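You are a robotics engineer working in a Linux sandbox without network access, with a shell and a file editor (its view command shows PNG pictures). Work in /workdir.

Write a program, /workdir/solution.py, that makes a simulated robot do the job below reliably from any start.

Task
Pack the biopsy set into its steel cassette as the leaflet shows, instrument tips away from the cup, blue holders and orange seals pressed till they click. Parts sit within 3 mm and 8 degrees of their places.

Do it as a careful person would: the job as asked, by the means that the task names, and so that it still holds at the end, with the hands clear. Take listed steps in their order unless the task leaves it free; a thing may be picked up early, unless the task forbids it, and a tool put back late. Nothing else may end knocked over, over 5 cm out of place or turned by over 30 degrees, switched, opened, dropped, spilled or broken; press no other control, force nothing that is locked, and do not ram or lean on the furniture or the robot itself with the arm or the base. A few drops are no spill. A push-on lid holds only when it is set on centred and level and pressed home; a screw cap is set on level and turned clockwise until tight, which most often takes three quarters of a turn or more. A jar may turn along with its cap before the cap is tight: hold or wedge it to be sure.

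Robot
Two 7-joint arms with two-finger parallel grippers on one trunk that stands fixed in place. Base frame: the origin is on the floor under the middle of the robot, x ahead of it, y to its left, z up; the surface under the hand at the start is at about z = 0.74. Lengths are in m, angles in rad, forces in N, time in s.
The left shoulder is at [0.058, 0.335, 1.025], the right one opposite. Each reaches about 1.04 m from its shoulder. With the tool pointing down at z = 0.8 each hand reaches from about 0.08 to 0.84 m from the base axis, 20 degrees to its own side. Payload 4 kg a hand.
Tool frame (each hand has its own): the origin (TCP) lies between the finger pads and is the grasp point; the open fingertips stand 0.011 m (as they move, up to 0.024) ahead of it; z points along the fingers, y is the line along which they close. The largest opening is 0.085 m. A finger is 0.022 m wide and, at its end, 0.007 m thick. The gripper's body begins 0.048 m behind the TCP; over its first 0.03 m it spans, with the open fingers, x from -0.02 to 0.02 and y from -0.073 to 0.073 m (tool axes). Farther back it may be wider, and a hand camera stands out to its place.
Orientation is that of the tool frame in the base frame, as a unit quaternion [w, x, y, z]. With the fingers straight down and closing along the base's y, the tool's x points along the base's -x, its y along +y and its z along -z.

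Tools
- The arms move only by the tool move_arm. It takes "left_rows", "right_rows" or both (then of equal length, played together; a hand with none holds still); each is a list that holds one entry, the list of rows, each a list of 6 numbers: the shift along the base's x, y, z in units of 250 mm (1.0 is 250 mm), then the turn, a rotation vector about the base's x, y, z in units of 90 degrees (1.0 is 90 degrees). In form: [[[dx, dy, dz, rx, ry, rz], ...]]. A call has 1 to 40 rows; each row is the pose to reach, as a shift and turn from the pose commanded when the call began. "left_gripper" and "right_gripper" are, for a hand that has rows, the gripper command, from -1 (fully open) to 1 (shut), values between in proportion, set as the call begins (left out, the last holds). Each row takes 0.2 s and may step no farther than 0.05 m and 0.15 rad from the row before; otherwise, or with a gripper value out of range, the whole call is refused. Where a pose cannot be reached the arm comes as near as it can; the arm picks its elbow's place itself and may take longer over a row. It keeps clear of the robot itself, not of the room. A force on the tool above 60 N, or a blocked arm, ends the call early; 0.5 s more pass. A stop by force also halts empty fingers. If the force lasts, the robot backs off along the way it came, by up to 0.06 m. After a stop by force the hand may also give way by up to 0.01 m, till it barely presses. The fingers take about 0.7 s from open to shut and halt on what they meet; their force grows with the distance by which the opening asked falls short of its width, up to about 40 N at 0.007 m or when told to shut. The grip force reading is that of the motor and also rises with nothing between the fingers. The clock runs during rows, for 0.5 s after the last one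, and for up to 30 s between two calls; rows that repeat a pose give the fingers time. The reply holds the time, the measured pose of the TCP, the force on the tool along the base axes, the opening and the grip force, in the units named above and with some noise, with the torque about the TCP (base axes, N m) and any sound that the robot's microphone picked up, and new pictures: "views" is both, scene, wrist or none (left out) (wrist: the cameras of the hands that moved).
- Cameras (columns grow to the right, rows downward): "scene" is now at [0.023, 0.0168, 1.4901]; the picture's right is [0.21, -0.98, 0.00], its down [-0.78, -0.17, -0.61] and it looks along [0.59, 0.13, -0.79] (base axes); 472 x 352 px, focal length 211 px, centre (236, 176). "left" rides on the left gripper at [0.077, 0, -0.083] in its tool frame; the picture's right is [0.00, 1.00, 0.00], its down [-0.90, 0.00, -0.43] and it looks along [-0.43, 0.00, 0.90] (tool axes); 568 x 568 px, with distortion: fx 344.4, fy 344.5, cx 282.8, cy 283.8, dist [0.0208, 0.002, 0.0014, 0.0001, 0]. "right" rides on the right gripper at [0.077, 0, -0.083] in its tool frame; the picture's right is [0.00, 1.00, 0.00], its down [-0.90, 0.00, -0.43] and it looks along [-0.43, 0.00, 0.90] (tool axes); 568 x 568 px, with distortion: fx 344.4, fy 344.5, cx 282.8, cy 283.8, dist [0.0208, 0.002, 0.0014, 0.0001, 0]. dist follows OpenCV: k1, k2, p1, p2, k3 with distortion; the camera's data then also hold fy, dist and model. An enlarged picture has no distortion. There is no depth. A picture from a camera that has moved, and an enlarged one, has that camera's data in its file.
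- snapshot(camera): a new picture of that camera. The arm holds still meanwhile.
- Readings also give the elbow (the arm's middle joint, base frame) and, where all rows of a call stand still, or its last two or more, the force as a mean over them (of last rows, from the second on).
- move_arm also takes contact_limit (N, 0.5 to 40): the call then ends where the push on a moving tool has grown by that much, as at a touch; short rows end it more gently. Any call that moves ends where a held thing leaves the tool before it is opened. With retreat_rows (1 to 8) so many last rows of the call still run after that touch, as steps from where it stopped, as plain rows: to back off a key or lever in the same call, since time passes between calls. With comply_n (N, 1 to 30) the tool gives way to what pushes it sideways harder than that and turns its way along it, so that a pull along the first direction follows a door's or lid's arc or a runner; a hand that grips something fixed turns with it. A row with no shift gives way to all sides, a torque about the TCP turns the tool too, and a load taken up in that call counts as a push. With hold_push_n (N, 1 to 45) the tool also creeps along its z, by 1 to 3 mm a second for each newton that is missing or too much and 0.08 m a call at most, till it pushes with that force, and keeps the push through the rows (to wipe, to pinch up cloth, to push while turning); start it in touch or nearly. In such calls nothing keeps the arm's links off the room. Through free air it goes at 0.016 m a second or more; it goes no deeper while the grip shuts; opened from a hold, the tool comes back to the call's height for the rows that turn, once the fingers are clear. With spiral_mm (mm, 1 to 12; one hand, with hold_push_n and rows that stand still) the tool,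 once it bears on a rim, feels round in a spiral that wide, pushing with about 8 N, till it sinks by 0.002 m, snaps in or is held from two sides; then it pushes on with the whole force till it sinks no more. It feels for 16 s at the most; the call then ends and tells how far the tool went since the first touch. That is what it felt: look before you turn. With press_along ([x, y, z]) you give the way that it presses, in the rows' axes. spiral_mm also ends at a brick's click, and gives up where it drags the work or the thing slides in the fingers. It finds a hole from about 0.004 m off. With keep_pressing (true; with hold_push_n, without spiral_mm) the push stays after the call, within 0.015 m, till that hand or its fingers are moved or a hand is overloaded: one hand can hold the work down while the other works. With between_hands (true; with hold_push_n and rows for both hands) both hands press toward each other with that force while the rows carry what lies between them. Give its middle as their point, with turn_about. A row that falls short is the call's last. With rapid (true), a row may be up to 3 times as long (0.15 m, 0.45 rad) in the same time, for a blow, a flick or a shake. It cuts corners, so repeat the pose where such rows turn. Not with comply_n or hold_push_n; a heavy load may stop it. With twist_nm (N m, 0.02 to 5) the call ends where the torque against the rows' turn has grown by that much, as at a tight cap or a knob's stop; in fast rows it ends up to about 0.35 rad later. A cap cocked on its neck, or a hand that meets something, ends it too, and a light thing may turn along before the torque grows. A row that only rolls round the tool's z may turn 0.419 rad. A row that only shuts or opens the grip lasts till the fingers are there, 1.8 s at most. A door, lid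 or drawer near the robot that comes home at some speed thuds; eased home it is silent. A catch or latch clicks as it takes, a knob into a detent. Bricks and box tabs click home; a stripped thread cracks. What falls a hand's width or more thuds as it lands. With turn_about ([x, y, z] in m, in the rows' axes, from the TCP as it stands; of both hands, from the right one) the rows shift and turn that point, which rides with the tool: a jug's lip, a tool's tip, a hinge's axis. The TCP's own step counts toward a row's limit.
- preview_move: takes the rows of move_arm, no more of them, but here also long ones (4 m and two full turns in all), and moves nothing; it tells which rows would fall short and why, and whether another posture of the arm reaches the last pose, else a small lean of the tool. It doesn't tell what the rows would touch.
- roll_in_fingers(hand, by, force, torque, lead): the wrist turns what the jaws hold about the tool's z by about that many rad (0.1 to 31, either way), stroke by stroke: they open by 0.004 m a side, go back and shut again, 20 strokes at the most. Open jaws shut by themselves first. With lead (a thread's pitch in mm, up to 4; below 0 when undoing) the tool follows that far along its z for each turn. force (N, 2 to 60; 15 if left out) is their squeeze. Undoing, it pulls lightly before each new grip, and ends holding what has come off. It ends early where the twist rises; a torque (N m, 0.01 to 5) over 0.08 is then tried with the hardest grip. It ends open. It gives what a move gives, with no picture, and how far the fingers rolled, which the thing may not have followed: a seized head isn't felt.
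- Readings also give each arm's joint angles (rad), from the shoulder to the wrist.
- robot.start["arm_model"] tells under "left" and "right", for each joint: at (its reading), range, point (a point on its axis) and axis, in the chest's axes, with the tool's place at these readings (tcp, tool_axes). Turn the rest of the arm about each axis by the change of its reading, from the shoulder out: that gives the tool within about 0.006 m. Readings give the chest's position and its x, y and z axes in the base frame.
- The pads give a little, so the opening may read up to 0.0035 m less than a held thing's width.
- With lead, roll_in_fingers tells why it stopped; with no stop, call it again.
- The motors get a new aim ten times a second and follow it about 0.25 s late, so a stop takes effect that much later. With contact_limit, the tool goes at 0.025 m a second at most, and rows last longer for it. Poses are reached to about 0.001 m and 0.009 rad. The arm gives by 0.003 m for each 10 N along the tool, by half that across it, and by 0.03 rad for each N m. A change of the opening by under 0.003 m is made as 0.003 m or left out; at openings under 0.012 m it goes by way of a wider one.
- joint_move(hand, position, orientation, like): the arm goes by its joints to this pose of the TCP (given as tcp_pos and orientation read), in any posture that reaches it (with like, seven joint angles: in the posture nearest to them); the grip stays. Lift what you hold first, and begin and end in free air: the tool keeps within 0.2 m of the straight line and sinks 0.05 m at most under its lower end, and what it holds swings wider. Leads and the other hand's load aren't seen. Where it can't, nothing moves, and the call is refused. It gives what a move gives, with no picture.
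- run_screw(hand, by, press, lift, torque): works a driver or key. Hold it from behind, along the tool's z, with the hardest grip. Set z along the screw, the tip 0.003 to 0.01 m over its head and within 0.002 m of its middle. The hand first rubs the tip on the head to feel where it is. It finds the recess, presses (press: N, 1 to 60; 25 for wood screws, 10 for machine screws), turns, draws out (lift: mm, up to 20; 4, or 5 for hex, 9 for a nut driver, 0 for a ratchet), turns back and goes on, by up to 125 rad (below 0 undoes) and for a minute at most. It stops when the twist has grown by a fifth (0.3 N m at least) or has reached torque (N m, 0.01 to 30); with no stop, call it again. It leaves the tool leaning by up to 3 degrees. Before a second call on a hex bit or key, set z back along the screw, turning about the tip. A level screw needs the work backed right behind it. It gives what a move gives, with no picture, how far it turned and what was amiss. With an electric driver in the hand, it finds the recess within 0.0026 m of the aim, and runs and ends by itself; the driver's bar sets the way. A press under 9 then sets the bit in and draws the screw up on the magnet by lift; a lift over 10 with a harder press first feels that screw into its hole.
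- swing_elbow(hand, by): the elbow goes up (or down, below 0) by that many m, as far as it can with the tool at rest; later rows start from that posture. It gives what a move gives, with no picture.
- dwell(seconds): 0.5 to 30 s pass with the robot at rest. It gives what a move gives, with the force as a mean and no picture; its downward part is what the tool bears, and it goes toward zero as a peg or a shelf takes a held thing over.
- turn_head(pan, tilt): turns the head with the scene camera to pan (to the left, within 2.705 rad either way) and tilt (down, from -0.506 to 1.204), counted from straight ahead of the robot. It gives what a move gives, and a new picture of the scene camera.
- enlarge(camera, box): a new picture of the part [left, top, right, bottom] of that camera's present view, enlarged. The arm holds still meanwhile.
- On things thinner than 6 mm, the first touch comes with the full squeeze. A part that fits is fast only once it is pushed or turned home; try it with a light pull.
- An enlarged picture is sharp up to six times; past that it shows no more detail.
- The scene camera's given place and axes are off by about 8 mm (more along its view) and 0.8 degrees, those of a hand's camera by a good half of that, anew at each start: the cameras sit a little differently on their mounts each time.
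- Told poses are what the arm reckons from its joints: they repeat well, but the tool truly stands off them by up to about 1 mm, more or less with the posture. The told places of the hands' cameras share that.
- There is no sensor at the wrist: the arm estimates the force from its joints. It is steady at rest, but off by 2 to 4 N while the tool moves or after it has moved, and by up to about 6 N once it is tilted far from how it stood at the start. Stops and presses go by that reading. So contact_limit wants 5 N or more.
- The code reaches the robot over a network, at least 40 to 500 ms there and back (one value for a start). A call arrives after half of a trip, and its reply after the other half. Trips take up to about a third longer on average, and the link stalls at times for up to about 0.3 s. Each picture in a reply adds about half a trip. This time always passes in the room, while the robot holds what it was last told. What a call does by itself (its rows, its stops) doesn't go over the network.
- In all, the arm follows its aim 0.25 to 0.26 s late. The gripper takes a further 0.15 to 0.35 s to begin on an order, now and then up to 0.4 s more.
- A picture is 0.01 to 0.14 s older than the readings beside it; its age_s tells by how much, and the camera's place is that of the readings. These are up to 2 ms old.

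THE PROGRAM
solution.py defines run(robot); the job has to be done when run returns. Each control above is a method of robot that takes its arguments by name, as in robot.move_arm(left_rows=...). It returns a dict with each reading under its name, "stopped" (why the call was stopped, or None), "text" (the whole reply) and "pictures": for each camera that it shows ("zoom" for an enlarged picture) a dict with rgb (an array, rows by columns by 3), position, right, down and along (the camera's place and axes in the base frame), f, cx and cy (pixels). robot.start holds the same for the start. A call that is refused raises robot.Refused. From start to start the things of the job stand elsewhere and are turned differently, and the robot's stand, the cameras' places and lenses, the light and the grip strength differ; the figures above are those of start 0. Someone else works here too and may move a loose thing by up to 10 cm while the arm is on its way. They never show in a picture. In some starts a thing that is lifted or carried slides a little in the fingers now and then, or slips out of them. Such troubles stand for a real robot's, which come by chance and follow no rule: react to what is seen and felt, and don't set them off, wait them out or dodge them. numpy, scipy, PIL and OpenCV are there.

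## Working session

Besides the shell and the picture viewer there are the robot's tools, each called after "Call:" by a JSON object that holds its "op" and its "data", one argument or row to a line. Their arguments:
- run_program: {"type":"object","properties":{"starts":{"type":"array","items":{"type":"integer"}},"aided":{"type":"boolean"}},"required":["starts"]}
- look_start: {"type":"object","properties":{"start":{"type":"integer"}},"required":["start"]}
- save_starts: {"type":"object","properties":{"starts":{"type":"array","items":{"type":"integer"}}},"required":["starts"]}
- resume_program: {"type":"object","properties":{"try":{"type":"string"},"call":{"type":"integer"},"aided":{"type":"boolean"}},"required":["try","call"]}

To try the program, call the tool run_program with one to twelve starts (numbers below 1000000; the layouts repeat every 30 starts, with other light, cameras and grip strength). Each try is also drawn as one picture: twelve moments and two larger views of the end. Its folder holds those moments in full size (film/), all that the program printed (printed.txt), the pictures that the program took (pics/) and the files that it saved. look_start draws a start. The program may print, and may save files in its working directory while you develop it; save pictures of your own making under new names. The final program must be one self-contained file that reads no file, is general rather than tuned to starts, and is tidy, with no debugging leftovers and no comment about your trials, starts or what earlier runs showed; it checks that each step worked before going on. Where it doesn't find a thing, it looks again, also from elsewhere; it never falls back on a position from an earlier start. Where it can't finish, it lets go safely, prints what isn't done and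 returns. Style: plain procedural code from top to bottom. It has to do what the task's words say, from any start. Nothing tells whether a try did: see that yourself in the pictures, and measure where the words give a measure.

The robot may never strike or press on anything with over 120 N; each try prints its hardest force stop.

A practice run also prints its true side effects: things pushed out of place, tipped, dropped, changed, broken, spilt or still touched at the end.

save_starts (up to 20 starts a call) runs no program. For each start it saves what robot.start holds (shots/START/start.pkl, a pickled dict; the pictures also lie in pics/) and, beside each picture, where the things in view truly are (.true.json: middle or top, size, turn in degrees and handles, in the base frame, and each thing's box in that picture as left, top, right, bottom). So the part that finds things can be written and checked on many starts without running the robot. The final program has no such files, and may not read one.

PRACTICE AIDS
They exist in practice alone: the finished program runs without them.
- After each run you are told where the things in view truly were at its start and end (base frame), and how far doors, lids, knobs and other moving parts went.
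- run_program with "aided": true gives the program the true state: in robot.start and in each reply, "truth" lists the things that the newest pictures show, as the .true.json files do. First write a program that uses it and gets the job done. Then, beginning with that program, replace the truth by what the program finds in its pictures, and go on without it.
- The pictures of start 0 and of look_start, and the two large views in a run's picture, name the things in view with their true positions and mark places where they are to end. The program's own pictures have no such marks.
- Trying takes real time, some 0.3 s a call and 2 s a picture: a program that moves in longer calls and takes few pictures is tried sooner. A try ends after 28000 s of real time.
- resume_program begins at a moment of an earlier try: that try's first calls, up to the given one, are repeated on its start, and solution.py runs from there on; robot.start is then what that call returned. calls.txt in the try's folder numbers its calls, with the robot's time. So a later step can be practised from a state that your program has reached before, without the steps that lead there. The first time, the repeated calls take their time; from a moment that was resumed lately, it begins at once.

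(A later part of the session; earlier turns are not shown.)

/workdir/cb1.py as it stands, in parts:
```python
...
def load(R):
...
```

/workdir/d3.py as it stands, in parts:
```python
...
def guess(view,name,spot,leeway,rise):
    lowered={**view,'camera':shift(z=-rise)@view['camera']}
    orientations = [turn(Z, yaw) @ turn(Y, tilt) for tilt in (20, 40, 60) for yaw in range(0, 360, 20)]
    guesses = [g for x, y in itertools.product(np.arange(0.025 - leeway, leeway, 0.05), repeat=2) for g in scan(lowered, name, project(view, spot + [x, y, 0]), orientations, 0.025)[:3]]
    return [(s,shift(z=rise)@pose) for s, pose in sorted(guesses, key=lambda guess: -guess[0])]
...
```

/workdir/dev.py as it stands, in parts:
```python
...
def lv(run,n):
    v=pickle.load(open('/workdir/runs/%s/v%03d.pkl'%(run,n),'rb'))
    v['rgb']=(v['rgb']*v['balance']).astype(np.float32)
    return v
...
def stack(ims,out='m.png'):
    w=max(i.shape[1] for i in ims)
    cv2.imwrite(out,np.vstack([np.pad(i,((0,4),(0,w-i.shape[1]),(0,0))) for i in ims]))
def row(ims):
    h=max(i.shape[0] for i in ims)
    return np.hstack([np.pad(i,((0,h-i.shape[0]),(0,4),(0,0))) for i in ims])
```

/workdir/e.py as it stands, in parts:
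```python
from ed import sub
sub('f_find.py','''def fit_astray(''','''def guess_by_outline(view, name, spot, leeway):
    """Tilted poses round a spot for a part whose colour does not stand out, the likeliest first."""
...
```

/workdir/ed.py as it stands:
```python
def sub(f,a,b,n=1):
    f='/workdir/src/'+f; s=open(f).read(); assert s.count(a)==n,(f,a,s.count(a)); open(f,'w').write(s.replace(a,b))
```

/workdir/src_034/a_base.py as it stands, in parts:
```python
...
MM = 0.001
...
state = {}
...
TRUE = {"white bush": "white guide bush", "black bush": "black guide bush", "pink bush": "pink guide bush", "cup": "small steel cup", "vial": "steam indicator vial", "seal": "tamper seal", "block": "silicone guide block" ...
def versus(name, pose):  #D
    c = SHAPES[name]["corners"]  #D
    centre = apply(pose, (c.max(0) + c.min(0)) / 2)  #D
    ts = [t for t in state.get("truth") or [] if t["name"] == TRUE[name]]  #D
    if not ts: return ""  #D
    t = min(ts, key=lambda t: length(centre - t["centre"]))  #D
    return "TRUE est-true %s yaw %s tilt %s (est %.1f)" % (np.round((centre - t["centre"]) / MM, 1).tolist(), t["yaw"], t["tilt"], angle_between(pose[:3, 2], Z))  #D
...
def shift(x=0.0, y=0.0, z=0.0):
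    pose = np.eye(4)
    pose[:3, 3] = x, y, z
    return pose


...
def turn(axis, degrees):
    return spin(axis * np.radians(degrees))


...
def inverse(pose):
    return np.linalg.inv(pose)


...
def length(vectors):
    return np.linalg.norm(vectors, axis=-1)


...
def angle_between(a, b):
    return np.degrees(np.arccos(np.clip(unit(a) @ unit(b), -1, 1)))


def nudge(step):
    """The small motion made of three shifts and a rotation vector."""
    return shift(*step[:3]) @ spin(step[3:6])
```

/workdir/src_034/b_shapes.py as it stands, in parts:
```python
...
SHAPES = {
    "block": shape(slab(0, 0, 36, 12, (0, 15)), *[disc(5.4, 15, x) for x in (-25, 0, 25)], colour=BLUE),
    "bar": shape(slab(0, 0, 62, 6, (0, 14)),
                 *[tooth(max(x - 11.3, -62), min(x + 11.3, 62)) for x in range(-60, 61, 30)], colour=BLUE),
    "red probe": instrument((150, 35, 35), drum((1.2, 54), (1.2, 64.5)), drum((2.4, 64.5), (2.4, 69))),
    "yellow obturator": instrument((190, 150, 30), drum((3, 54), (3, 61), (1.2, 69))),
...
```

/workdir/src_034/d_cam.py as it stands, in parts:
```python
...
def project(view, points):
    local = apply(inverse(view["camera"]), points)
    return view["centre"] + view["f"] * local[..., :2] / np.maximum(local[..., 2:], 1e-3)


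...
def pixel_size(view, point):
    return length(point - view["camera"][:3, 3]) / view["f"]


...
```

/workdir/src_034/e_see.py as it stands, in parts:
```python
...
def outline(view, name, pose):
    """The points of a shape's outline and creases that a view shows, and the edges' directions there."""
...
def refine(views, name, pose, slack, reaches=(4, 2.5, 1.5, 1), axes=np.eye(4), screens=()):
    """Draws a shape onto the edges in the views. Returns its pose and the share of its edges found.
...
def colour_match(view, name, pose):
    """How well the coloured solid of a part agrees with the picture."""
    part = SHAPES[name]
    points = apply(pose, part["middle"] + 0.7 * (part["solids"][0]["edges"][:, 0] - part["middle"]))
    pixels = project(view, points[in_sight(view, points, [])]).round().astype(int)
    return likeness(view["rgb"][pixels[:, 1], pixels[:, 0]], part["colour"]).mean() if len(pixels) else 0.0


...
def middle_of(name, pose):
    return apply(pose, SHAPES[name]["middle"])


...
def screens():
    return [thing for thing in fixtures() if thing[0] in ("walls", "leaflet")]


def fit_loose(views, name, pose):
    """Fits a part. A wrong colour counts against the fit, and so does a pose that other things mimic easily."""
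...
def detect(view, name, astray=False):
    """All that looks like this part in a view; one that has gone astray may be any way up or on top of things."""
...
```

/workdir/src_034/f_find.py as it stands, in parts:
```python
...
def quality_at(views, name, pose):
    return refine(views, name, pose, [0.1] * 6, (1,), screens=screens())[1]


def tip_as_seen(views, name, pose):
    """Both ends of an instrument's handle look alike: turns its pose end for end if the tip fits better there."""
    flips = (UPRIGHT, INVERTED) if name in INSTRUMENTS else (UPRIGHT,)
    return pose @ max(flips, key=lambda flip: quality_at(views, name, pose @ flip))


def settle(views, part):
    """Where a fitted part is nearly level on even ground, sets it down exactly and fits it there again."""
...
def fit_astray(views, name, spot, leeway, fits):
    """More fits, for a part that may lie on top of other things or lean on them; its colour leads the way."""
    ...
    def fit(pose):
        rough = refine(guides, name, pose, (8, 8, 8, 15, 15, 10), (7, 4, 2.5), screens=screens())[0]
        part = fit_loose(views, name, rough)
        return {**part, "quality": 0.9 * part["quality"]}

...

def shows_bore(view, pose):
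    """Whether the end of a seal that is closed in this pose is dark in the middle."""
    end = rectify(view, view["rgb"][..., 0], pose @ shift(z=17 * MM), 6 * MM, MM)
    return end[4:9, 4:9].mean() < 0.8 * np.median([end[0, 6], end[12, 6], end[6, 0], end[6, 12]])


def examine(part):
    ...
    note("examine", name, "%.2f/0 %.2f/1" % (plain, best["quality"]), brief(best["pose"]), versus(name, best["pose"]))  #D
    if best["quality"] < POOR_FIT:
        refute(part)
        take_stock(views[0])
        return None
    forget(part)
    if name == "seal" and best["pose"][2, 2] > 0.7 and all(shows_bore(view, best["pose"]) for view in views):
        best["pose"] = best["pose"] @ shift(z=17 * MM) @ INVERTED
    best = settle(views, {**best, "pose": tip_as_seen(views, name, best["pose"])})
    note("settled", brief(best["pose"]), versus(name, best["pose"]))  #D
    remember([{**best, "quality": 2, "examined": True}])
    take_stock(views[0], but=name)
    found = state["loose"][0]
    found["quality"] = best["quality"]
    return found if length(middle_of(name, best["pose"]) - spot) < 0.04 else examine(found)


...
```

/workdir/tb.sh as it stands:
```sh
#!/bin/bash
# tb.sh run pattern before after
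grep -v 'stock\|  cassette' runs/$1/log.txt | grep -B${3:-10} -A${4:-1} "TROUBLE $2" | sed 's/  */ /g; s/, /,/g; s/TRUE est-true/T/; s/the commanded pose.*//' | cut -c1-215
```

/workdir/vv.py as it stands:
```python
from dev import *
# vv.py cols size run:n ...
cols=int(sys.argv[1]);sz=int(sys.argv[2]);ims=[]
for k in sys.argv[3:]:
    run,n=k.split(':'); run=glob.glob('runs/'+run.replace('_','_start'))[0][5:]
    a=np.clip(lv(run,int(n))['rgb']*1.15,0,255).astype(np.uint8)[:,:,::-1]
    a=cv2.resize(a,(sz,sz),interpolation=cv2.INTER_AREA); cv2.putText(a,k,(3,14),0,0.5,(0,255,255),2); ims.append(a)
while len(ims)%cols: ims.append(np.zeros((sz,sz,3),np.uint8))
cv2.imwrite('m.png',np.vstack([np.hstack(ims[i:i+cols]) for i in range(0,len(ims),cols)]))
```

```bash
cd /workdir; awk '/STEP cup/{f=1} f{print; n++} n>42{exit}' runs/043_start378/log.txt | cut -c1-260
```

```text
1052.6   135 STEP cup
1057.7   135      l [359.1, 519.7, 1030.5] [-1.2, 4.9, 31.7] err [-0.9, -0.3, 0.5] F [0.0, 1.3, 0.3] w 0.0852 0.0
1060.9   135      r [475.7, -234.2, 880.4] [1.5, -13.0, 13.0] err [-0.6, 1.3, -0.3] F [0.6, 0.3, -0.6] w 0.0848 0.0
1062.2   135     photo 115 right
1064.0   135      r [415.6, -145.1, 880.8] [3.3, -12.5, 30.3] err [-0.6, 0.8, 0.1] F [0.6, -0.1, -1.2] w 0.0848 0.0
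1065.2   135     photo 116 right
1065.2   144 examine cup 0.47/0 0.47/1 [499.5, -167.6, 751.9] [-5.9, -5.4, -1.3] TRUE est-true [-3.8, -3.1, 7.7] yaw 73.0 tilt 18 (est 8.0)
1065.2   144 settled [499.5, -167.6, 751.9] [-5.9, -5.4, -1.3] TRUE est-true [-3.8, -3.1, 7.7] yaw 73.0 tilt 18 (est 8.0)
1065.2   144 stock cup 2.00 [498, -166, 766]; seal 0.95 [499, 65, 749]; seal 0.87 [785, -308, 749]; lid 0.81 [602, 49, 767]
1065.2   145 plan cup 0.47 3 | take right g14 0.2 [498, -173, 787, 13, -15, 104] | seat right g14 0.3 [797, -27, 787, 3, -24, 15]
1065.2   145 opens 8
1078.5   145      r [495.5, -173.4, 832.3] [12.6, -15.4, 103.5] err [-0.1, 0.3, 0.2] F [-0.2, 0.9, 0.9] w 0.0449 0.1
1079.8   145     photo 117 right
1079.8   145 last look cup 0.61 0.72 [0.1, 1.2, -0.0] [-0.1, -0.0, -0.1] TRUE est-true [-3.7, -1.9, 7.7] yaw 73.0 tilt 18 (est 8.1)
1081.1   145      r [496.1, -172.0, 808.7] [12.6, -15.4, 103.4] err [-1.0, 0.1, -0.4] F [1.1, 0.1, -0.1] w 0.0449 0.1
1082.3   145      r [497.2, -171.9, 808.9] [12.6, -15.4, 103.4] err [-0.5, 0.3, -0.5] F [0.4, -0.3, -1.0] w 0.0449 0.1
1084.7   145      r [498.7, -171.8, 787.5] [12.6, -15.4, 103.4] err [-0.4, 0.0, -0.1] F [0.4, 0.2, -0.2] w 0.0449 0.0
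1086.3   145      r [498.7, -171.9, 788.0] [12.6, -15.4, 103.4] err [-0.4, -0.1, 0.4] F [2.1, -0.2, 1.7] w 0.0036 32.3
1087.7   145      r [498.6, -171.9, 788.0] [12.6, -15.4, 103.4] err [-0.5, -0.1, 0.4] F [2.2, 0.0, 0.3] w 0.0449 0.0 heard: thud
1089.4   145      r [495.2, -172.1, 833.0] [12.5, -15.5, 103.3] err [-0.5, 0.5, 0.1] F [1.8, 0.1, 0.3] w 0.0449 0.1 heard: thud
1089.4   145 TROUBLE cup the fingers missed it
1094.4   145      r [360.4, -520.4, 1030.2] [1.4, 4.9, -31.8] err [0.4, -0.4, 0.2] F [0.6, 1.3, -0.1] w 0.0449 0.2
1095.2   145      r [360.1, -520.0, 1029.9] [1.3, 5.0, -31.6] err [0.1, 0.0, -0.1] F [0.7, 1.4, -0.1] w 0.0449 0.1
1099.6   145      l [776.2, 186.5, 1013.1] [-2.2, -22.9, -11.1] err [-0.6, -0.7, -0.6] F [-0.3, 1.3, -0.3] w 0.0852 0.0
1100.9   145     photo 118 left
1103.8   145      l [767.4, 442.2, 1017.5] [1.4, -18.2, 8.9] err [-0.7, -0.1, 0.0] F [0.5, 0.0, 0.8] w 0.0852 0.1
1105.1   145     photo 119 left
1108.1   145      l [468.7, 438.5, 1017.2] [2.4, -17.8, 14.2] err [-0.2, -0.5, -0.3] F [2.1, -0.3, 1.2] w 0.0852 0.0
1109.3   145     photo 120 left
1112.1   145      l [469.2, 195.5, 1017.4] [-2.9, -17.7, -18.5] err [-0.3, -0.5, -0.1] F [0.5, 2.4, 1.8] w 0.0852 0.0
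1113.4   145     photo 121 left
1113.4   148 stock seal 0.95 [499, 65, 749]; seal 0.87 [785, -308, 749]; lid 0.81 [602, 49, 767]; cup 0.33 [869, 225, 759]
1113.4   149 stock seal 0.95 [499, 65, 749]; seal 0.87 [785, -308, 749]; lid 0.81 [602, 49, 767]; cup 0.33 [869, 225, 759]
1113.4   150 stock seal 0.95 [499, 65, 749]; seal 0.87 [785, -308, 749]; lid 0.81 [602, 49, 767]; cup 0.35 [501, 243, 758]
1113.4   153 stock seal 0.96 [499, 65, 749]; seal 0.87 [785, -308, 749]; lid 0.81 [602, 49, 767]; cup 0.41 [574, 311, 766]
1125.1   153      l [359.4, 520.3, 1029.3] [-1.4, 5.0, 32.2] err [-0.6, 0.3, -0.7] F [-0.2, -0.1, 0.7] w 0.0852 0.2
1130.2   154      r [784.0, -90.3, 1010.2] [4.5, -27.4, 17.9] err [0.5, -0.7, -1.1] F [-0.1, -1.6, -0.9] w 0.0848 0.0
1131.5   154     photo 122 right
1134.3   154      r [763.1, -349.0, 1017.9] [-0.2, -17.9, -1.4] err [0.1, -0.4, -0.4] F [0.9, 0.7, -1.4] w 0.0848 0.2
1135.6   154     photo 123 right
1138.5   154      r [463.0, -346.8, 1018.1] [-0.6, -18.1, -2.1] err [0.0, -0.0, -0.2] F [-1.4, 0.0, -1.5] w 0.0848 0.0
1139.8   154     photo 124 right
1142.6   154      r [469.2, -102.7, 1018.2] [4.5, -17.4, 29.1] err [-0.2, 0.1, -0.1] F [0.0, -0.1, -0.1] w 0.0848 0.0
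```

```bash
cd /workdir && cat ov2.py | head -30; grep -h "examine cup" runs/0[2-4]*_start{18,48,78,108,138,168,378}/log.txt | cut -c1-170 | head -20; python3 vv.py 3 500 043_378:115 043_378:116 043_378:117
```

```text
from dev import *
# ov2.py cols size run:n ... overlay of the held part as believed
cols=int(sys.argv[1]);sz=int(sys.argv[2]);ims=[]
for k in sys.argv[3:]:
    run,n=k.split(':'); run=run.replace('_','_start'); n=int(n)
    v=lv(run,n); state.update(v['state']); hand,held=list(state['held'].items())[0]
    tool=v['tool'] if hand==v['hand'] else lv(run,n-1)['tool']
    a=np.clip(v['rgb']*1.3,0,255).astype(np.uint8)[:,:,::-1].copy(); s=sz/len(a); a=cv2.resize(a,(sz,sz),interpolation=cv2.INTER_AREA)
    for p in project(v,outline(v,held['name'],tool@held['pose'])[0])*s: cv2.circle(a,tuple(p.round().astype(int)),1,(0,0,255),-1)
    cv2.putText(a,k,(3,14),0,0.5,(0,255,255),2); ims.append(a)
while len(ims)%cols: ims.append(np.zeros((sz,sz,3),np.uint8))
cv2.imwrite('m.png',np.vstack([np.hstack(ims[i:i+cols]) for i in range(0,len(ims),cols)]))
1217.1    99 examine cup 0.44/0 0.45/1 [505.2, -161.3, 740.3] [0.6, -16.3, -0.7] TRUE est-true [-0.8, 1.6, -4.2] yaw 73.0 tilt 18 (est 16.3)
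1027.6    97 examine cup 0.56/0 0.67/1 [505.5, -161.1, 745.2] [1.9, -16.7, -3.5] TRUE est-true [-0.5, 1.6, 0.7] yaw 73.0 tilt 18 (est 16.8)
2143.2   381 examine cup 0.58/0 0.65/1 [506.2, -162.2, 743.6] [1.4, -16.8, -4.9] TRUE est-true [0.1, 0.7, -1.0] yaw 73.0 tilt 18 (est 16.9)
2183.3   384 examine cup 0.77/0 0.77/1 [539.7, -150.3, 746.5] [-1.1, -0.7, 0.0] TRUE est-true [0.5, -0.0, -1.5] yaw 50.0 tilt 0 (est 1.3)
1265.6   136 examine cup 0.44/0 0.53/1 [505.5, -161.6, 743.7] [3.3, -15.1, -3.9] TRUE est-true [-0.2, 0.7, -0.8] yaw 73.0 tilt 18 (est 15.4)
1174.5   129 examine cup 0.41/0 0.66/1 [506.2, -162.2, 744.8] [1.0, -17.1, 0.1] TRUE est-true [0.1, 0.6, 0.2] yaw 73.0 tilt 18 (est 17.2)
1210.3   128 examine cup 0.57/0 0.57/1 [501.4, -166.1, 740.8] [-5.9, -5.4, 0.2] TRUE est-true [-1.9, -1.7, -3.3] yaw 73.0 tilt 18 (est 8.0)
1307.2   151 examine cup 0.15/0 0.26/1 [520.5, 106.7, 771.1] [-122.1, -0.1, 132.1] TRUE est-true [6.5, 269.8, 14.2] yaw 72.0 tilt 17 (est 85.5)
1330.3   162 examine cup 0.23/0 0.25/1 [645.8, 65.0, 793.9] [52.1, 77.4, 53.1] TRUE est-true [159.8, 228.0, 36.2] yaw 72.0 tilt 17 (est 88.9)
1410.3   190 examine cup 0.30/0 0.34/1 [550.0, 311.7, 809.7] [-0.6, 94.0, -0.8] TRUE est-true [64.0, 474.7, 50.8] yaw 72.0 tilt 17 (est 94.0)
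1431.4   200 examine cup 0.16/0 0.35/1 [490.7, 245.6, 806.0] [-27.5, 90.8, -25.8] TRUE est-true [4.7, 408.6, 47.1] yaw 72.0 tilt 17 (est 93.7)
1493.8   219 examine cup 0.56/0 0.56/1 [502.7, -167.9, 742.5] [-9.3, -12.1, -2.6] TRUE est-true [-0.2, -2.6, -1.9] yaw 72.0 tilt 17 (est 15.3)
1513.6   160 examine cup 0.39/0 0.52/1 [503.3, -169.3, 742.6] [-11.3, -13.5, -5.2] TRUE est-true [-1.8, -3.5, -2.0] yaw 73.0 tilt 18 (est 17.6)
1646.0   164 examine cup 0.74/0 0.74/1 [770.6, -161.1, 747.2] [0.3, 1.2, -0.0] TRUE est-true [-1.1, -0.2, -0.7] yaw -45.0 tilt 0 (est 1.2)
1065.2   144 examine cup 0.47/0 0.47/1 [499.5, -167.6, 751.9] [-5.9, -5.4, -1.3] TRUE est-true [-3.8, -3.1, 7.7] yaw 73.0 tilt 18 (est 8.0)
1163.7   172 examine cup 0.30/0 0.35/1 [586.8, 307.2, 787.3] [-104.1, -46.3, 94.6] TRUE est-true [255.8, 400.2, 772.0] yaw 64.0 tilt 0 (est 95.4)
1185.5   183 examine cup 0.27/0 0.30/1 [492.8, 212.5, 812.9] [-28.2, 91.6, -26.0] TRUE est-true [189.7, 305.5, 797.7] yaw 64.0 tilt 0 (est 94.7)
1261.9   209 examine cup 0.11/0 0.33/1 [491.3, -66.4, 810.8] [-39.7, 88.4, -36.8] TRUE est-true [188.3, 26.6, 795.6] yaw 64.0 tilt 0 (est 94.6)
1281.0   218 examine cup 0.06/0 0.21/1 [611.0, -10.4, 813.3] [92.9, 73.3, -49.3] TRUE est-true [294.0, 69.6, 794.0] yaw 64.0 tilt 0 (est 112.2)
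1348.0   238 examine cup 0.24/0 0.30/1 [488.3, -176.3, 783.7] [-27.5, 90.4, -26.1] TRUE est-true [185.3, -83.3, 768.9] yaw 64.0 tilt 0 (est 93.4)
```

View /workdir/m.png

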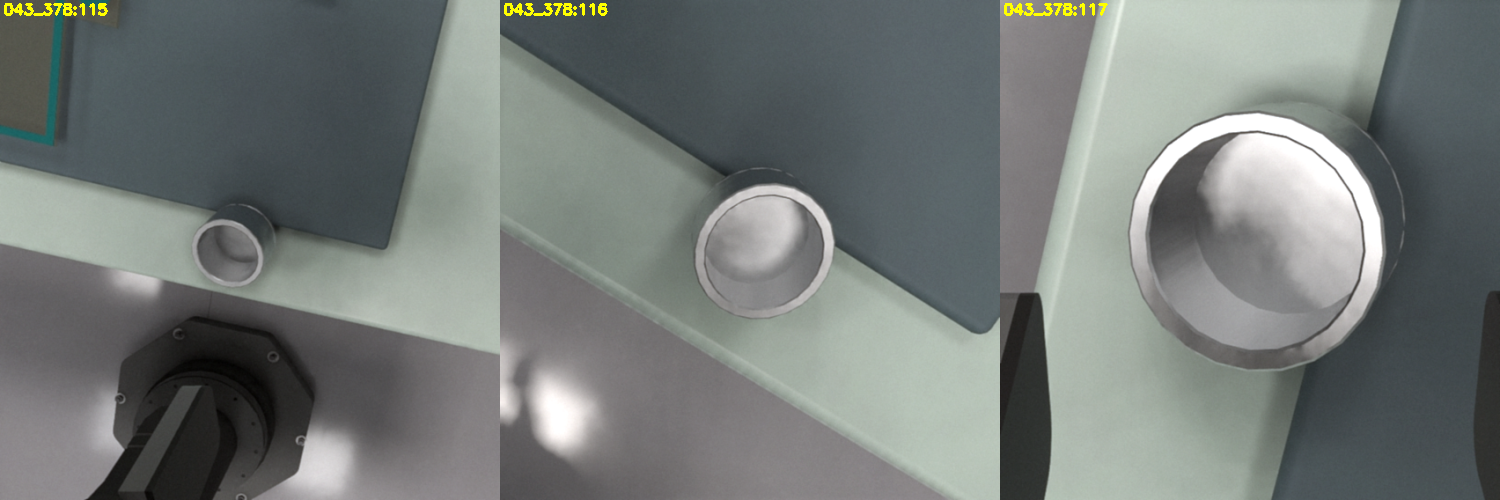

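```bash
cd /workdir && cat > cu7.py <<'E'
from dev import *
import dev,re,time
dev.note=lambda *a:None
cases=[]
for f in sorted(glob.glob('runs/0[2-4]*_start*/log.txt')):
    last=None
    for l in open(f):
        m=re.search(r'photo (\d+)',l)
        if m: last=int(m.group(1))
        m=re.search(r'examine cup.*est-true (\[.*?\]) yaw \S+ tilt (\d+)',l)
        if m and 5<int(m.group(2))<80 and length(np.array(eval(m.group(1))))<15: cases.append((f.split('/')[1],last-1))
print(cases); pickle.dump(cases,open('/tmp/cupcases.pkl','wb'))
name='cup'; ims=[]
rng=np.random.default_rng(0)
for R,n in cases:
    views=[lv(R,k) for k in (n,n+1)]; state.update(views[1]['state']); state['refuted']=[]
    t=[t for t in state['truth'] if t['name']==TRUE[name]][0]; c=np.array(t['centre'])
    fits=[fit_loose(views,name,shift(*c+rng.normal(0,1,3)*MM)@turn(Z,y)@turn(X,t['tilt'])@shift(z=-0.014)) for y in range(0,360,10)]
    best=max(fits,key=lambda p:p['quality'])
    print(R,n,'%.2f'%best['quality'],best['pose'][:3,2],versus(name,best['pose']),['%.2f'%quality_at([v],name,best['pose']) for v in views],['%.2f'%fit_loose([v],name,best['pose'])['quality'] for v in views],'colour',[round(colour_match(v,name,best['pose']),2) for v in views])
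    if R[-3:] in('378','168','138'):
      for v in views:
        p0=project(v,c); r=0.03/pixel_size(v,c); s=200/r
        a=cv2.warpAffine(np.clip(v['rgb']*1.2,0,255).astype(np.uint8)[:,:,::-1],np.array([[s,0,200-s*p0[0]],[0,s,200-s*p0[1]]]),(400,400),flags=cv2.INTER_CUBIC)
        for p in (project(v,outline(v,name,best['pose'])[0])-p0)*s+200: cv2.circle(a,tuple(p.round().astype(int)),1,(0,0,255),-1)
        ims.append(a)
stack([row(ims[i:i+4]) for i in range(0,len(ims),4)])
E
python3 cu7.py
```

```text
[('022_start12', 101), ('022_start18', 108), ('023_start42', 101), ('023_start48', 114), ('024_start72', 109), ('025_start76', 141), ('025_start76', 143), ('025_start78', 235), ('026_start102', 109), ('026_start108', 123), ('029_start138', 132), ('030_start138', 132), ('030_start138', 169), ('032_start162', 130), ('033_start168', 131), ('043_start378', 115)]
022_start12 101 0.64 [-0.02 -0.25  0.97] TRUE est-true [0.2, 0.2, -1.8] yaw 116.0 tilt 15 (est 14.8) ['0.52', '0.79'] ['0.40', '0.77'] colour [np.float32(0.37), np.float32(0.61)]
022_start18 108 0.69 [-0.32  0.01  0.95] TRUE est-true [0.4, 0.2, 0.1] yaw 73.0 tilt 18 (est 18.5) ['0.65', '0.73'] ['0.52', '0.74'] colour [np.float32(0.4), np.float32(0.78)]
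023_start42 101 0.76 [-0.02 -0.26  0.96] TRUE est-true [-0.6, -0.2, -0.2] yaw 116.0 tilt 15 (est 15.3) ['0.79', '0.73'] ['0.70', '0.75'] colour [np.float32(0.48), np.float32(0.61)]
023_start48 114 0.71 [-0.32 -0.    0.95] TRUE est-true [0.1, 1.2, 0.3] yaw 73.0 tilt 18 (est 18.8) ['0.64', '0.83'] ['0.59', '0.82'] colour [np.float32(0.44), np.float32(0.71)]
024_start72 109 0.71 [-0.   -0.26  0.97] TRUE est-true [-0.0, 0.4, 0.0] yaw 116.0 tilt 15 (est 15.0) ['0.73', '0.70'] ['0.73', '0.72'] colour [np.float32(0.58), np.float32(0.7)]
025_start76 141 0.68 [-0.4  -0.    0.92] TRUE est-true [0.3, 1.0, 0.6] yaw -44.0 tilt 23 (est 23.3) ['0.62', '0.75'] ['0.63', '0.75'] colour [np.float32(0.58), np.float32(0.79)]
025_start76 143 0.77 [-0.39  0.    0.92] TRUE est-true [0.1, 0.7, 0.5] yaw -44.0 tilt 23 (est 23.1) ['0.69', '0.85'] ['0.71', '0.85'] colour [np.float32(0.61), np.float32(0.81)]
025_start78 235 0.71 [-0.3   0.02  0.95] TRUE est-true [0.3, 0.3, -1.1] yaw 73.0 tilt 18 (est 17.5) ['0.67', '0.76'] ['0.58', '0.75'] colour [np.float32(0.41), np.float32(0.78)]
026_start102 109 0.68 [ 0.   -0.25  0.97] TRUE est-true [-0.3, 0.3, 0.7] yaw 116.0 tilt 15 (est 14.5) ['0.69', '0.68'] ['0.71', '0.70'] colour [np.float32(0.6), np.float32(0.67)]
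026_start108 123 0.65 [-0.3   0.    0.95] TRUE est-true [0.2, 0.1, 0.2] yaw 73.0 tilt 18 (est 17.3) ['0.67', '0.73'] ['0.55', '0.71'] colour [np.float32(0.38), np.float32(0.56)]
029_start138 132 0.73 [-0.3  -0.02  0.95] TRUE est-true [0.1, 0.6, 0.3] yaw 73.0 tilt 18 (est 17.3) ['0.75', '0.73'] ['0.68', '0.80'] colour [np.float32(0.49), np.float32(0.82)]
030_start138 132 0.75 [-0.29 -0.01  0.96] TRUE est-true [-0.2, 0.4, 0.1] yaw 73.0 tilt 18 (est 16.8) ['0.74', '0.77'] ['0.60', '0.78'] colour [np.float32(0.44), np.float32(0.81)]
030_start138 169 0.71 [-0.27 -0.01  0.96] TRUE est-true [0.4, 0.1, 0.3] yaw 72.0 tilt 17 (est 15.7) ['0.68', '0.76'] ['0.57', '0.77'] colour [np.float32(0.4), np.float32(0.71)]
032_start162 130 0.77 [-0.01 -0.26  0.97] TRUE est-true [0.0, 0.6, 0.1] yaw 116.0 tilt 15 (est 15.2) ['0.80', '0.77'] ['0.79', '0.71'] colour [np.float32(0.59), np.float32(0.54)]
033_start168 131 0.70 [-0.28 -0.02  0.96] TRUE est-true [-1.4, 0.1, 0.5] yaw 73.0 tilt 18 (est 16.3) ['0.69', '0.69'] ['0.68', '0.75'] colour [np.float32(0.56), np.float32(0.8)]
043_start378 115 0.58 [-0.31  0.    0.95] TRUE est-true [-0.9, -0.8, 2.2] yaw 73.0 tilt 18 (est 17.9) ['0.53', '0.68'] ['0.63', '0.76'] colour [np.float32(0.53), np.float32(0.88)]
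```

View /workdir/m.png

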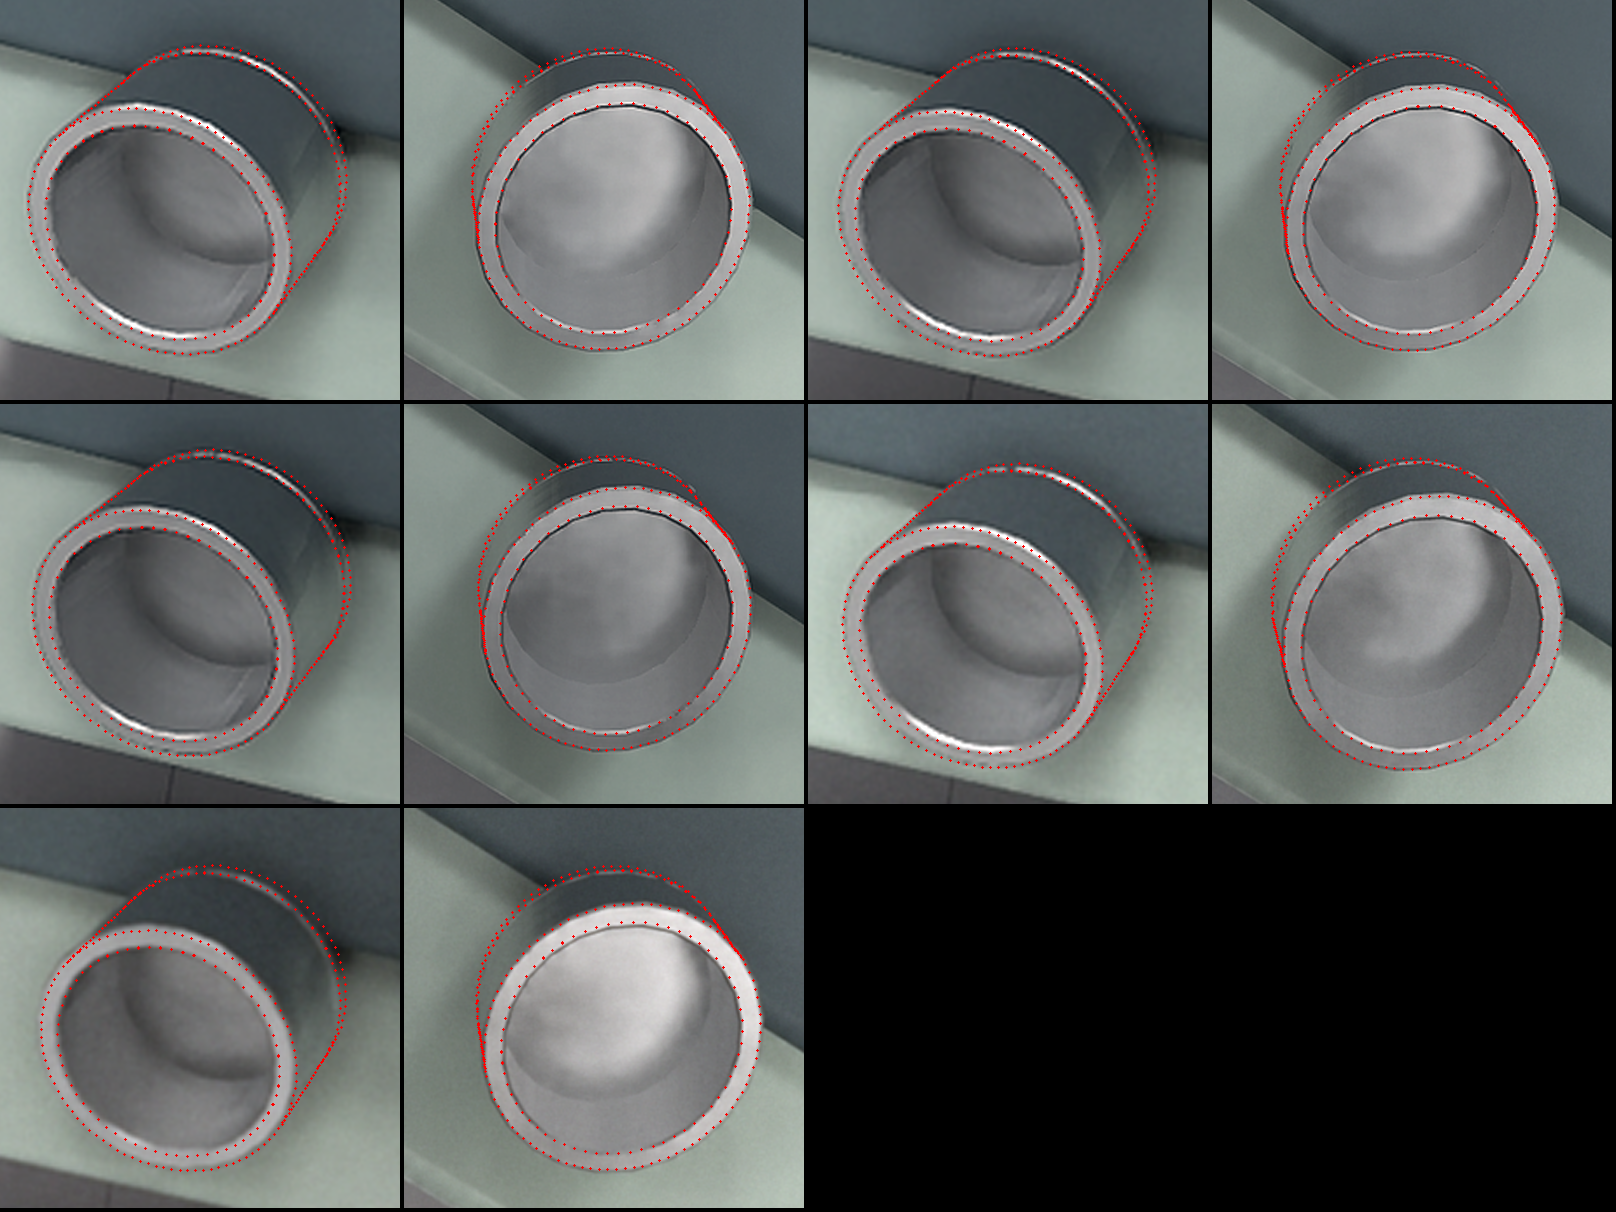

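```bash
cd /workdir && cat > cu8.py <<'E'
import os
os.environ['OMP_NUM_THREADS']='1'; os.environ['OPENBLAS_NUM_THREADS']='1'
from dev import *
import dev,re,time
from multiprocessing import Pool
cv2.setNumThreads(1)
dev.note=lambda *a:None
cases=pickle.load(open('/tmp/cupcases.pkl','rb')); name='cup'
def job(a):
    R,n=a
    views=[lv(R,k) for k in (n,n+1)]; state.update(views[1]['state']); state['refuted']=[]
    part=max((p for p in state['loose'] if p['name']==name),key=lambda p:p['quality'])
    spot=middle_of(name,part['pose']); leeway=part.get('leeway',.025)
    guesses = [part["pose"]] + [guess["pose"] for view in views for guess in detect(view, name, astray=True)]
    fits = [fit_loose(views, name, shift(z=rise) @ guess) for guess in guesses for rise in (0, 7 * MM) if length(middle_of(name, guess) - spot) < leeway]
    return a,fits,fit_astray(views,name,spot,leeway,fits)
with Pool(2) as P: pickle.dump(P.map(job,cases),open('/tmp/cupfits.pkl','wb'))
E
time python3 cu8.py
cat > cu9.py <<'E'
import os
os.environ['OMP_NUM_THREADS']='1'; os.environ['OPENBLAS_NUM_THREADS']='1'
from dev import *
import dev,re,time
from multiprocessing import Pool
cv2.setNumThreads(1)
dev.note=lambda *a:None
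name='cup'
def polish(views,name,pose,steps,reaches,slack):
    quality=quality_at(views,name,pose)
    for _ in range(8):
        top=pose@shift(z=SHAPES[name]['corners'][:,2].max())
        fits=[refine(views,name,top@nudge(step)@inverse(top)@pose,slack,reaches,screens=screens()) for step in steps]
        b=max(fits,key=lambda f:f[1])
        if b[1]<quality+0.005: break
        pose,quality=b
    return pose,quality
def ax(*d): D=np.diag(d)[:5]; return [*D,*-D]
V=[(ax(2.5*MM,2.5*MM,4*MM,.15,.15,0),(4,2.5,1.5,1),(5,5,5,8,8,5)),
   (ax(2.*MM,2.*MM,4*MM,.15,.15,0),(2.5,1.5,1),(5,5,5,10,10,5)),
   (ax(2.*MM,2.*MM,3*MM,.12,.12,0)+ax(4*MM,4*MM,7*MM,.25,.25,0),(4,2.5,1.5,1),(5,5,5,8,8,5)),
   (ax(2.*MM,2.*MM,3*MM,.12,.12,0)+ax(4*MM,4*MM,7*MM,.25,.25,0),(2.5,1.5,1),(8,8,8,15,15,5))]
def job(a):
    (R,n),plain,astray=a
    views=[lv(R,k) for k in (n,n+1)]; state.update(views[1]['state'])
    t=[t for t in state['truth'] if t['name']==TRUE[name]][0]; c=np.array(t['centre'])
    axis=np.array([0,-.26,.966]) if t['tilt']==15 else turn(Y,-t['tilt'])[:3,2]
    def s(p,q): return '%.2f %4.1fmm %2.0fd'%(q,length(middle_of(name,p)-c)/MM,angle_between(p[:3,2],axis))
    out=''
    for fits in (plain,astray):
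        b=max(fits,key=lambda f:f['quality']); out+='%-13s '%R+s(b['pose'],b['quality'])
        for v in V: out+=' | '+s(*polish(views,name,b['pose'],*v))
        out+='\n'
    return out
with Pool(2) as P: print(''.join(P.map(job,pickle.load(open('/tmp/cupfits.pkl','rb')))))
E
time python3 cu9.py
```

```text
022_start12   0.40  4.7mm 10d | 0.65  2.2mm  1d | 0.65  2.2mm  1d | 0.65  2.2mm  1d | 0.65  2.2mm  1d
022_start12   0.47  2.7mm  6d | 0.65  2.2mm  1d | 0.64  2.2mm  1d | 0.65  2.2mm  1d | 0.65  2.2mm  1d
022_start18   0.39  1.1mm 11d | 0.69  0.4mm  1d | 0.70  0.4mm  1d | 0.69  0.4mm  1d | 0.69  0.4mm  1d
022_start18   0.53  3.0mm 11d | 0.69  0.4mm  1d | 0.68  0.4mm  1d | 0.68  0.4mm  0d | 0.68  0.4mm  1d
023_start42   0.67  1.0mm  2d | 0.76  0.6mm  1d | 0.75  0.6mm  1d | 0.76  0.7mm  1d | 0.76  0.6mm  1d
023_start42   0.67  1.0mm  2d | 0.76  0.6mm  1d | 0.75  0.6mm  1d | 0.76  0.7mm  1d | 0.76  0.6mm  1d
023_start48   0.46  1.8mm  9d | 0.72  1.5mm  0d | 0.71  1.3mm  1d | 0.71  1.6mm  1d | 0.72  1.6mm  1d
023_start48   0.56  1.5mm  9d | 0.71  1.3mm  1d | 0.71  1.2mm  1d | 0.72  1.3mm  1d | 0.72  1.5mm  1d
024_start72   0.51  3.0mm  6d | 0.72  0.4mm  0d | 0.72  0.4mm  0d | 0.72  0.4mm  0d | 0.72  0.4mm  0d
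024_start72   0.65  0.3mm  0d | 0.72  0.3mm  0d | 0.72  0.3mm  0d | 0.72  0.3mm  0d | 0.72  0.3mm  0d
025_start76   0.37  5.0mm 18d | 0.68  1.2mm  1d | 0.69  1.2mm  1d | 0.69  1.2mm  0d | 0.69  1.2mm  1d
025_start76   0.62  1.2mm  0d | 0.69  1.2mm  0d | 0.69  1.2mm  0d | 0.69  1.2mm  0d | 0.69  1.2mm  0d
025_start76   0.76  1.0mm  0d | 0.76  1.0mm  0d | 0.77  1.1mm  1d | 0.77  1.1mm  1d | 0.76  1.0mm  0d
025_start76   0.76  1.0mm  0d | 0.76  1.0mm  0d | 0.77  1.1mm  1d | 0.77  1.1mm  1d | 0.76  1.0mm  0d
025_start78   0.48  2.5mm 10d | 0.71  1.3mm  2d | 0.70  1.2mm  1d | 0.71  1.2mm  1d | 0.70  1.2mm  1d
025_start78   0.63  1.3mm  1d | 0.71  1.3mm  1d | 0.71  1.3mm  1d | 0.71  1.3mm  1d | 0.71  1.3mm  1d
026_start102  0.49  3.4mm  7d | 0.68  0.9mm  1d | 0.68  1.1mm  0d | 0.68  0.8mm  1d | 0.68  0.8mm  1d
026_start102  0.61  0.8mm  0d | 0.68  0.8mm  1d | 0.69  1.0mm  0d | 0.68  1.1mm  0d | 0.69  1.0mm  0d
026_start108  0.44  4.3mm 19d | 0.57  4.7mm 18d | 0.55  4.3mm 14d | 0.57  4.5mm 18d | 0.56  5.2mm 18d
026_start108  0.53  1.1mm  4d | 0.69  0.6mm  2d | 0.69  0.7mm  2d | 0.69  0.8mm  2d | 0.69  0.6mm  2d
029_start138  0.41  2.7mm 18d | 0.60  2.9mm 11d | 0.75  0.7mm  1d | 0.75  0.6mm  1d | 0.75  0.6mm  1d
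029_start138  0.66  0.6mm  1d | 0.75  0.6mm  1d | 0.75  0.6mm  1d | 0.75  0.6mm  1d | 0.75  0.6mm  1d
030_start138  0.57  4.2mm 14d | 0.75  0.5mm  2d | 0.76  0.5mm  2d | 0.76  0.5mm  2d | 0.76  0.5mm  2d
030_start138  0.57  4.2mm 14d | 0.75  0.5mm  2d | 0.76  0.5mm  2d | 0.76  0.5mm  2d | 0.76  0.5mm  2d
030_start138  0.56  3.6mm 15d | 0.62  3.4mm 11d | 0.70  0.7mm  2d | 0.71  0.5mm  2d | 0.71  0.5mm  2d
030_start138  0.56  3.3mm 11d | 0.61  3.3mm 11d | 0.70  0.5mm  1d | 0.71  0.6mm  2d | 0.71  0.6mm  2d
032_start162  0.53  2.8mm  8d | 0.78  0.6mm  0d | 0.78  0.5mm  0d | 0.78  0.6mm  0d | 0.79  0.6mm  0d
032_start162  0.70  0.6mm  0d | 0.78  0.6mm  0d | 0.78  0.6mm  0d | 0.78  0.6mm  0d | 0.79  0.6mm  0d
033_start168  0.39  5.0mm 15d | 0.69  1.5mm  2d | 0.70  1.5mm  2d | 0.70  1.5mm  2d | 0.69  1.5mm  2d
033_start168  0.52  4.4mm 13d | 0.57  4.4mm 13d | 0.57  4.4mm 13d | 0.71  1.5mm  2d | 0.70  1.5mm  2d
043_start378  0.47  9.1mm 14d | 0.52  4.9mm 14d | 0.53  4.8mm 13d | 0.59  3.2mm  2d | 0.59  3.2mm  2d
043_start378  0.47  9.1mm 14d | 0.52  4.9mm 14d | 0.53  4.8mm 13d | 0.59  3.2mm  2d | 0.59  3.2mm  2d

real	1m6.475s
user	2m9.705s
sys	0m0.121s

real	1m29.964s
user	2m32.587s
sys	0m0.125s
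```

```bash
cd /workdir && cat > /tmp/regrun.sh <<'E'
cd /workdir
R="runs/032_* runs/033_start16* runs/043_start378 runs/043_start305 runs/043_start186 runs/030_start138 runs/030_start154 runs/026_start108 runs/026_start102"
python3 reg.py a '.' $R
python3 - <<'F'
from ed import sub
sub('f_find.py','''def shows_bore(''','''def polish(views, name, pose):
    """Jogs a pose as long as that betters a middling fit: edges that run side by side are easily confused."""
    steps = [size * step for step in np.diag([2 * MM, 2 * MM, 3.3 * MM, 0.12, 0.12, 0])[:5] for size in (-2, -1, 1, 2)]
    quality = quality_at(views, name, pose)
    while quality < 0.72:
        top = pose @ shift(z=SHAPES[name]["corners"][:, 2].max())
        fits = [refine(views, name, top @ nudge(step) @ inverse(top) @ pose, (8, 8, 8, 15, 15, 5), (2.5, 1.5, 1),
                       screens=screens()) for step in steps]
        best = max(fits, key=lambda fit: fit[1])
        if best[1] < quality + 0.01:
            break
        pose, quality = best
    return pose


def shows_bore(''')
sub('f_find.py','''    best = settle(views, {**best, "pose": tip_as_seen(views, name, best["pose"])})''','''    best = settle(views, {**best, "pose": polish(views, name, tip_as_seen(views, name, best["pose"]))})''')
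F
python3 reg.py b '.' $R
E
bash /tmp/regrun.sh
```

```text
Still running in the background as job /tmp/bash_jobs.1000/fa89683b81ac (pid 14788).
```

```bash
cd /workdir && ./tb.sh runs/043_start305 "stopped on the way" 24 14 | cut -c1-250
```

```text
grep: runs/runs/043_start305/log.txt: No such file or directory
```

```bash
cd /workdir && grep -B22 -A14 "TROUBLE.*stopped on the way" runs/043_start305/log.txt | grep -v stock | cut -c1-330
```

```text
 637.6   105     photo 67 left
 639.8   105      l [434.6, 193.8, 886.2] [-2.5, -13.0, -20.7] err [0.1, -0.4, 0.0] F [2.1, 0.4, 0.8] w 0.0852 0.2
 641.2   105     photo 68 left
 641.2   106 examine yellow obturator 0.67/0 0.67/1 [559.5, 222.3, 765.5] [-1.7, 90.7, -1.5] TRUE est-true [-1.0, 0.3, 0.4] yaw 180.0 tilt 15 (est 90.7)
 641.2   106 settled [559.6, 222.1, 764.7] [-0.2, 90.0, 0.2] TRUE est-true [-0.9, 0.1, -0.3] yaw 180.0 tilt 15 (est 90.0)
 641.2   110 plan yellow obturator 0.13 2 | take right g18 0.1 [553, 217, 785, 15, -16, -2] | seat right g18 0.1 [695, -21, 789, 1, -24, 91]
 650.0   110      l [359.7, 519.9, 1029.5] [-1.4, 4.6, 31.7] err [-0.3, -0.1, -0.5] F [2.0, -0.7, 1.3] w 0.0852 0.0
 650.0   110 opens 8
 656.1   110      r [552.9, 205.8, 827.4] [14.8, -15.9, -2.0] err [-0.3, 0.8, -0.8] F [-3.5, -1.4, 0.3] w 0.0224 0.1
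 657.5   110     photo 69 right
 657.5   110 last look yellow obturator 0.58 0.70 [0.0, 0.1, 0.0] [-0.0, 0.0, -0.3] TRUE est-true [-0.8, 0.2, -0.2] yaw 180.0 tilt 15 (est 90.0)
 659.1   110      r [553.1, 211.8, 804.8] [14.8, -15.9, -2.0] err [-0.1, 0.6, -1.2] F [-0.5, 1.3, 0.9] w 0.0224 0.0
 660.4   110      r [553.4, 210.8, 806.0] [14.8, -15.9, -2.0] err [0.2, 0.0, -0.8] F [-1.3, 1.6, 0.6] w 0.0224 0.2
 661.7   110      r [553.4, 210.8, 805.9] [14.8, -15.9, -2.0] err [0.3, -0.2, -0.9] F [-1.4, 1.7, 0.5] w 0.0224 0.0
 662.9   110      r [553.0, 211.7, 806.2] [15.1, -15.9, -2.7] err [0.1, 0.5, -0.6] F [-0.8, 1.1, -0.2] w 0.0224 0.0
 665.4   110      r [552.8, 216.7, 785.0] [15.1, -15.9, -2.7] err [-0.1, -0.2, -0.6] F [-3.3, 0.0, -0.7] w 0.0224 0.1
 666.9   110      r [552.7, 216.7, 784.9] [15.1, -15.9, -2.7] err [-0.2, -0.2, -0.7] F [-3.7, 0.2, -0.8] w 0.014 42.5
 668.7   110      r [553.3, 217.1, 814.6] [15.1, -15.9, -2.7] err [0.4, 0.2, -1.0] F [-2.5, 0.4, -0.4] w 0.0 31.4 stopped in row 4 (right hand): the held thing left the tool; the commanded pose is now the measured one
 668.7   110 LOST yellow obturator
 668.7   110 TROUBLE yellow obturator it slipped out of the fingers
 669.6   110      r [547.5, 194.9, 820.1] [14.1, -16.1, -3.5] err [187.5, 714.9, -209.9] F [-3.7, 0.2, -0.2] w 0.0 31.3 stopped in row 1 (right hand): the held thing left the tool; the commanded pose is now the measured one
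 669.6   110 TROUBLE yellow obturator stopped on the way
 675.7   110      r [359.7, -520.9, 1030.3] [1.6, 4.9, -31.7] err [-0.3, -0.9, 0.3] F [-1.1, -0.8, -1.9] w 0.0 31.6
 678.8   110      l [537.3, 285.5, 885.8] [-0.5, -13.1, -6.1] err [-0.4, -0.9, -0.1] F [0.9, 0.8, 2.1] w 0.0852 0.1
 680.2   110     photo 70 left
 682.3   110      l [434.3, 193.6, 886.4] [-2.2, -13.2, -20.6] err [-0.8, -0.7, 0.5] F [2.2, -1.4, 1.1] w 0.0852 0.0
 683.7   110     photo 71 left
 683.7   112 examine yellow obturator 0.70/0 0.70/1 [560.6, 222.8, 764.9] [-1.3, 90.1, -1.3] TRUE est-true [-0.9, -0.2, -0.1] yaw 180.0 tilt 15 (est 90.1)
 683.7   112 settled [560.6, 222.8, 764.8] [0.0, 90.0, -0.0] TRUE est-true [-0.9, -0.2, -0.2] yaw 180.0 tilt 15 (est 90.0)
 683.7   115 plan yellow obturator 0.13 2 | take right g18 0.1 [554, 217, 785, 15, -16, -2] | seat right g18 0.1 [695, -21, 789, 1, -24, 91]
 692.3   115      l [359.8, 519.7, 1030.6] [-1.4, 4.6, 31.7] err [-0.2, -0.3, 0.6] F [3.2, -1.4, 1.3] w 0.0852 0.0
 692.3   115 opens 8
 698.5   115      r [554.2, 206.0, 828.2] [14.5, -15.8, -2.1] err [0.1, 0.2, -0.0] F [-1.3, 0.4, -0.4] w 0.022 0.1
 699.9   115     photo 72 right
 699.9   115 last look yellow obturator 0.82 0.84 [-0.1, -0.4, -0.0] [0.0, 0.0, -0.0] TRUE est-true [-1.0, -0.6, -0.2] yaw 180.0 tilt 15 (est 90.0)
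```

```bash
cd /workdir && for r in 043_start186 033_start167; do grep -B26 -A14 "TROUBLE.*not in its place" runs/$r/log.txt | grep -E "examine|plan|in hand|CHECK|INSERTED|TROUBLE|hop|last look" | cut -c1-220; echo; done
```

```text
 563.0    92 in hand green tamper 0.56 [2.4, 0.1, 2.0] [0.1, -1.2, -0.3] TRUE est-true [-1.4, -2.8, 3.0] yaw -89.0 tilt 44 (est 89.1)
 573.2    93     hop 0 [-0.5, -0.2, 2.8] [-0.3, -0.2, -0.1]
 573.2    93 INSERTED green tamper 2.8 clicks 0
 589.5    93 CHECK green tamper 0.77 [0.4, 2.4, -0.2] [0.1, 0.9, 0.0] TRUE est-true [-0.9, -0.3, -0.1] yaw -90.0 tilt 45 (est 89.9)
 589.5    93 TROUBLE green tamper it is not in its place
 606.1    95 examine green tamper 0.68/0 0.68/1 [631.3, -61.5, 769.1] [-68.3, 70.8, 70.7] TRUE est-true [0.3, -0.0, 0.1] yaw -90.0 tilt 45 (est 90.0)
 606.1   100 plan green tamper 0.18 7 | take left g6 0.1 [626, -58, 789, 5, -18, -90] | seat left g6 0.1 [625, -61, 789, 6, -18, -90]

 623.1   114 in hand yellow obturator 0.69 [4.1, 0.4, -1.7] [-0.0, -0.6, 0.1] TRUE est-true [-0.5, 1.6, 1.7] yaw -90.0 tilt 16 (est 90.2)
 628.2   114     hop 0 [-0.1, -0.0, 2.7] [0.2, -0.2, -0.1]
 628.2   114 INSERTED yellow obturator 2.7 clicks 0
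 640.4   115 CHECK yellow obturator 0.80 [-0.0, -2.3, 0.0] [0.1, 0.8, 0.7] TRUE est-true [-0.7, -0.7, 0.5] yaw -89.0 tilt 34 (est 89.9)
 640.4   115 TROUBLE yellow obturator it is not in its place
 655.1   116 examine yellow obturator 0.80/0 0.80/1 [599.7, 34.2, 768.7] [-68.5, 71.2, 71.9] TRUE est-true [-0.4, 0.7, -0.3] yaw -89.0 tilt 34 (est 90.1)
```

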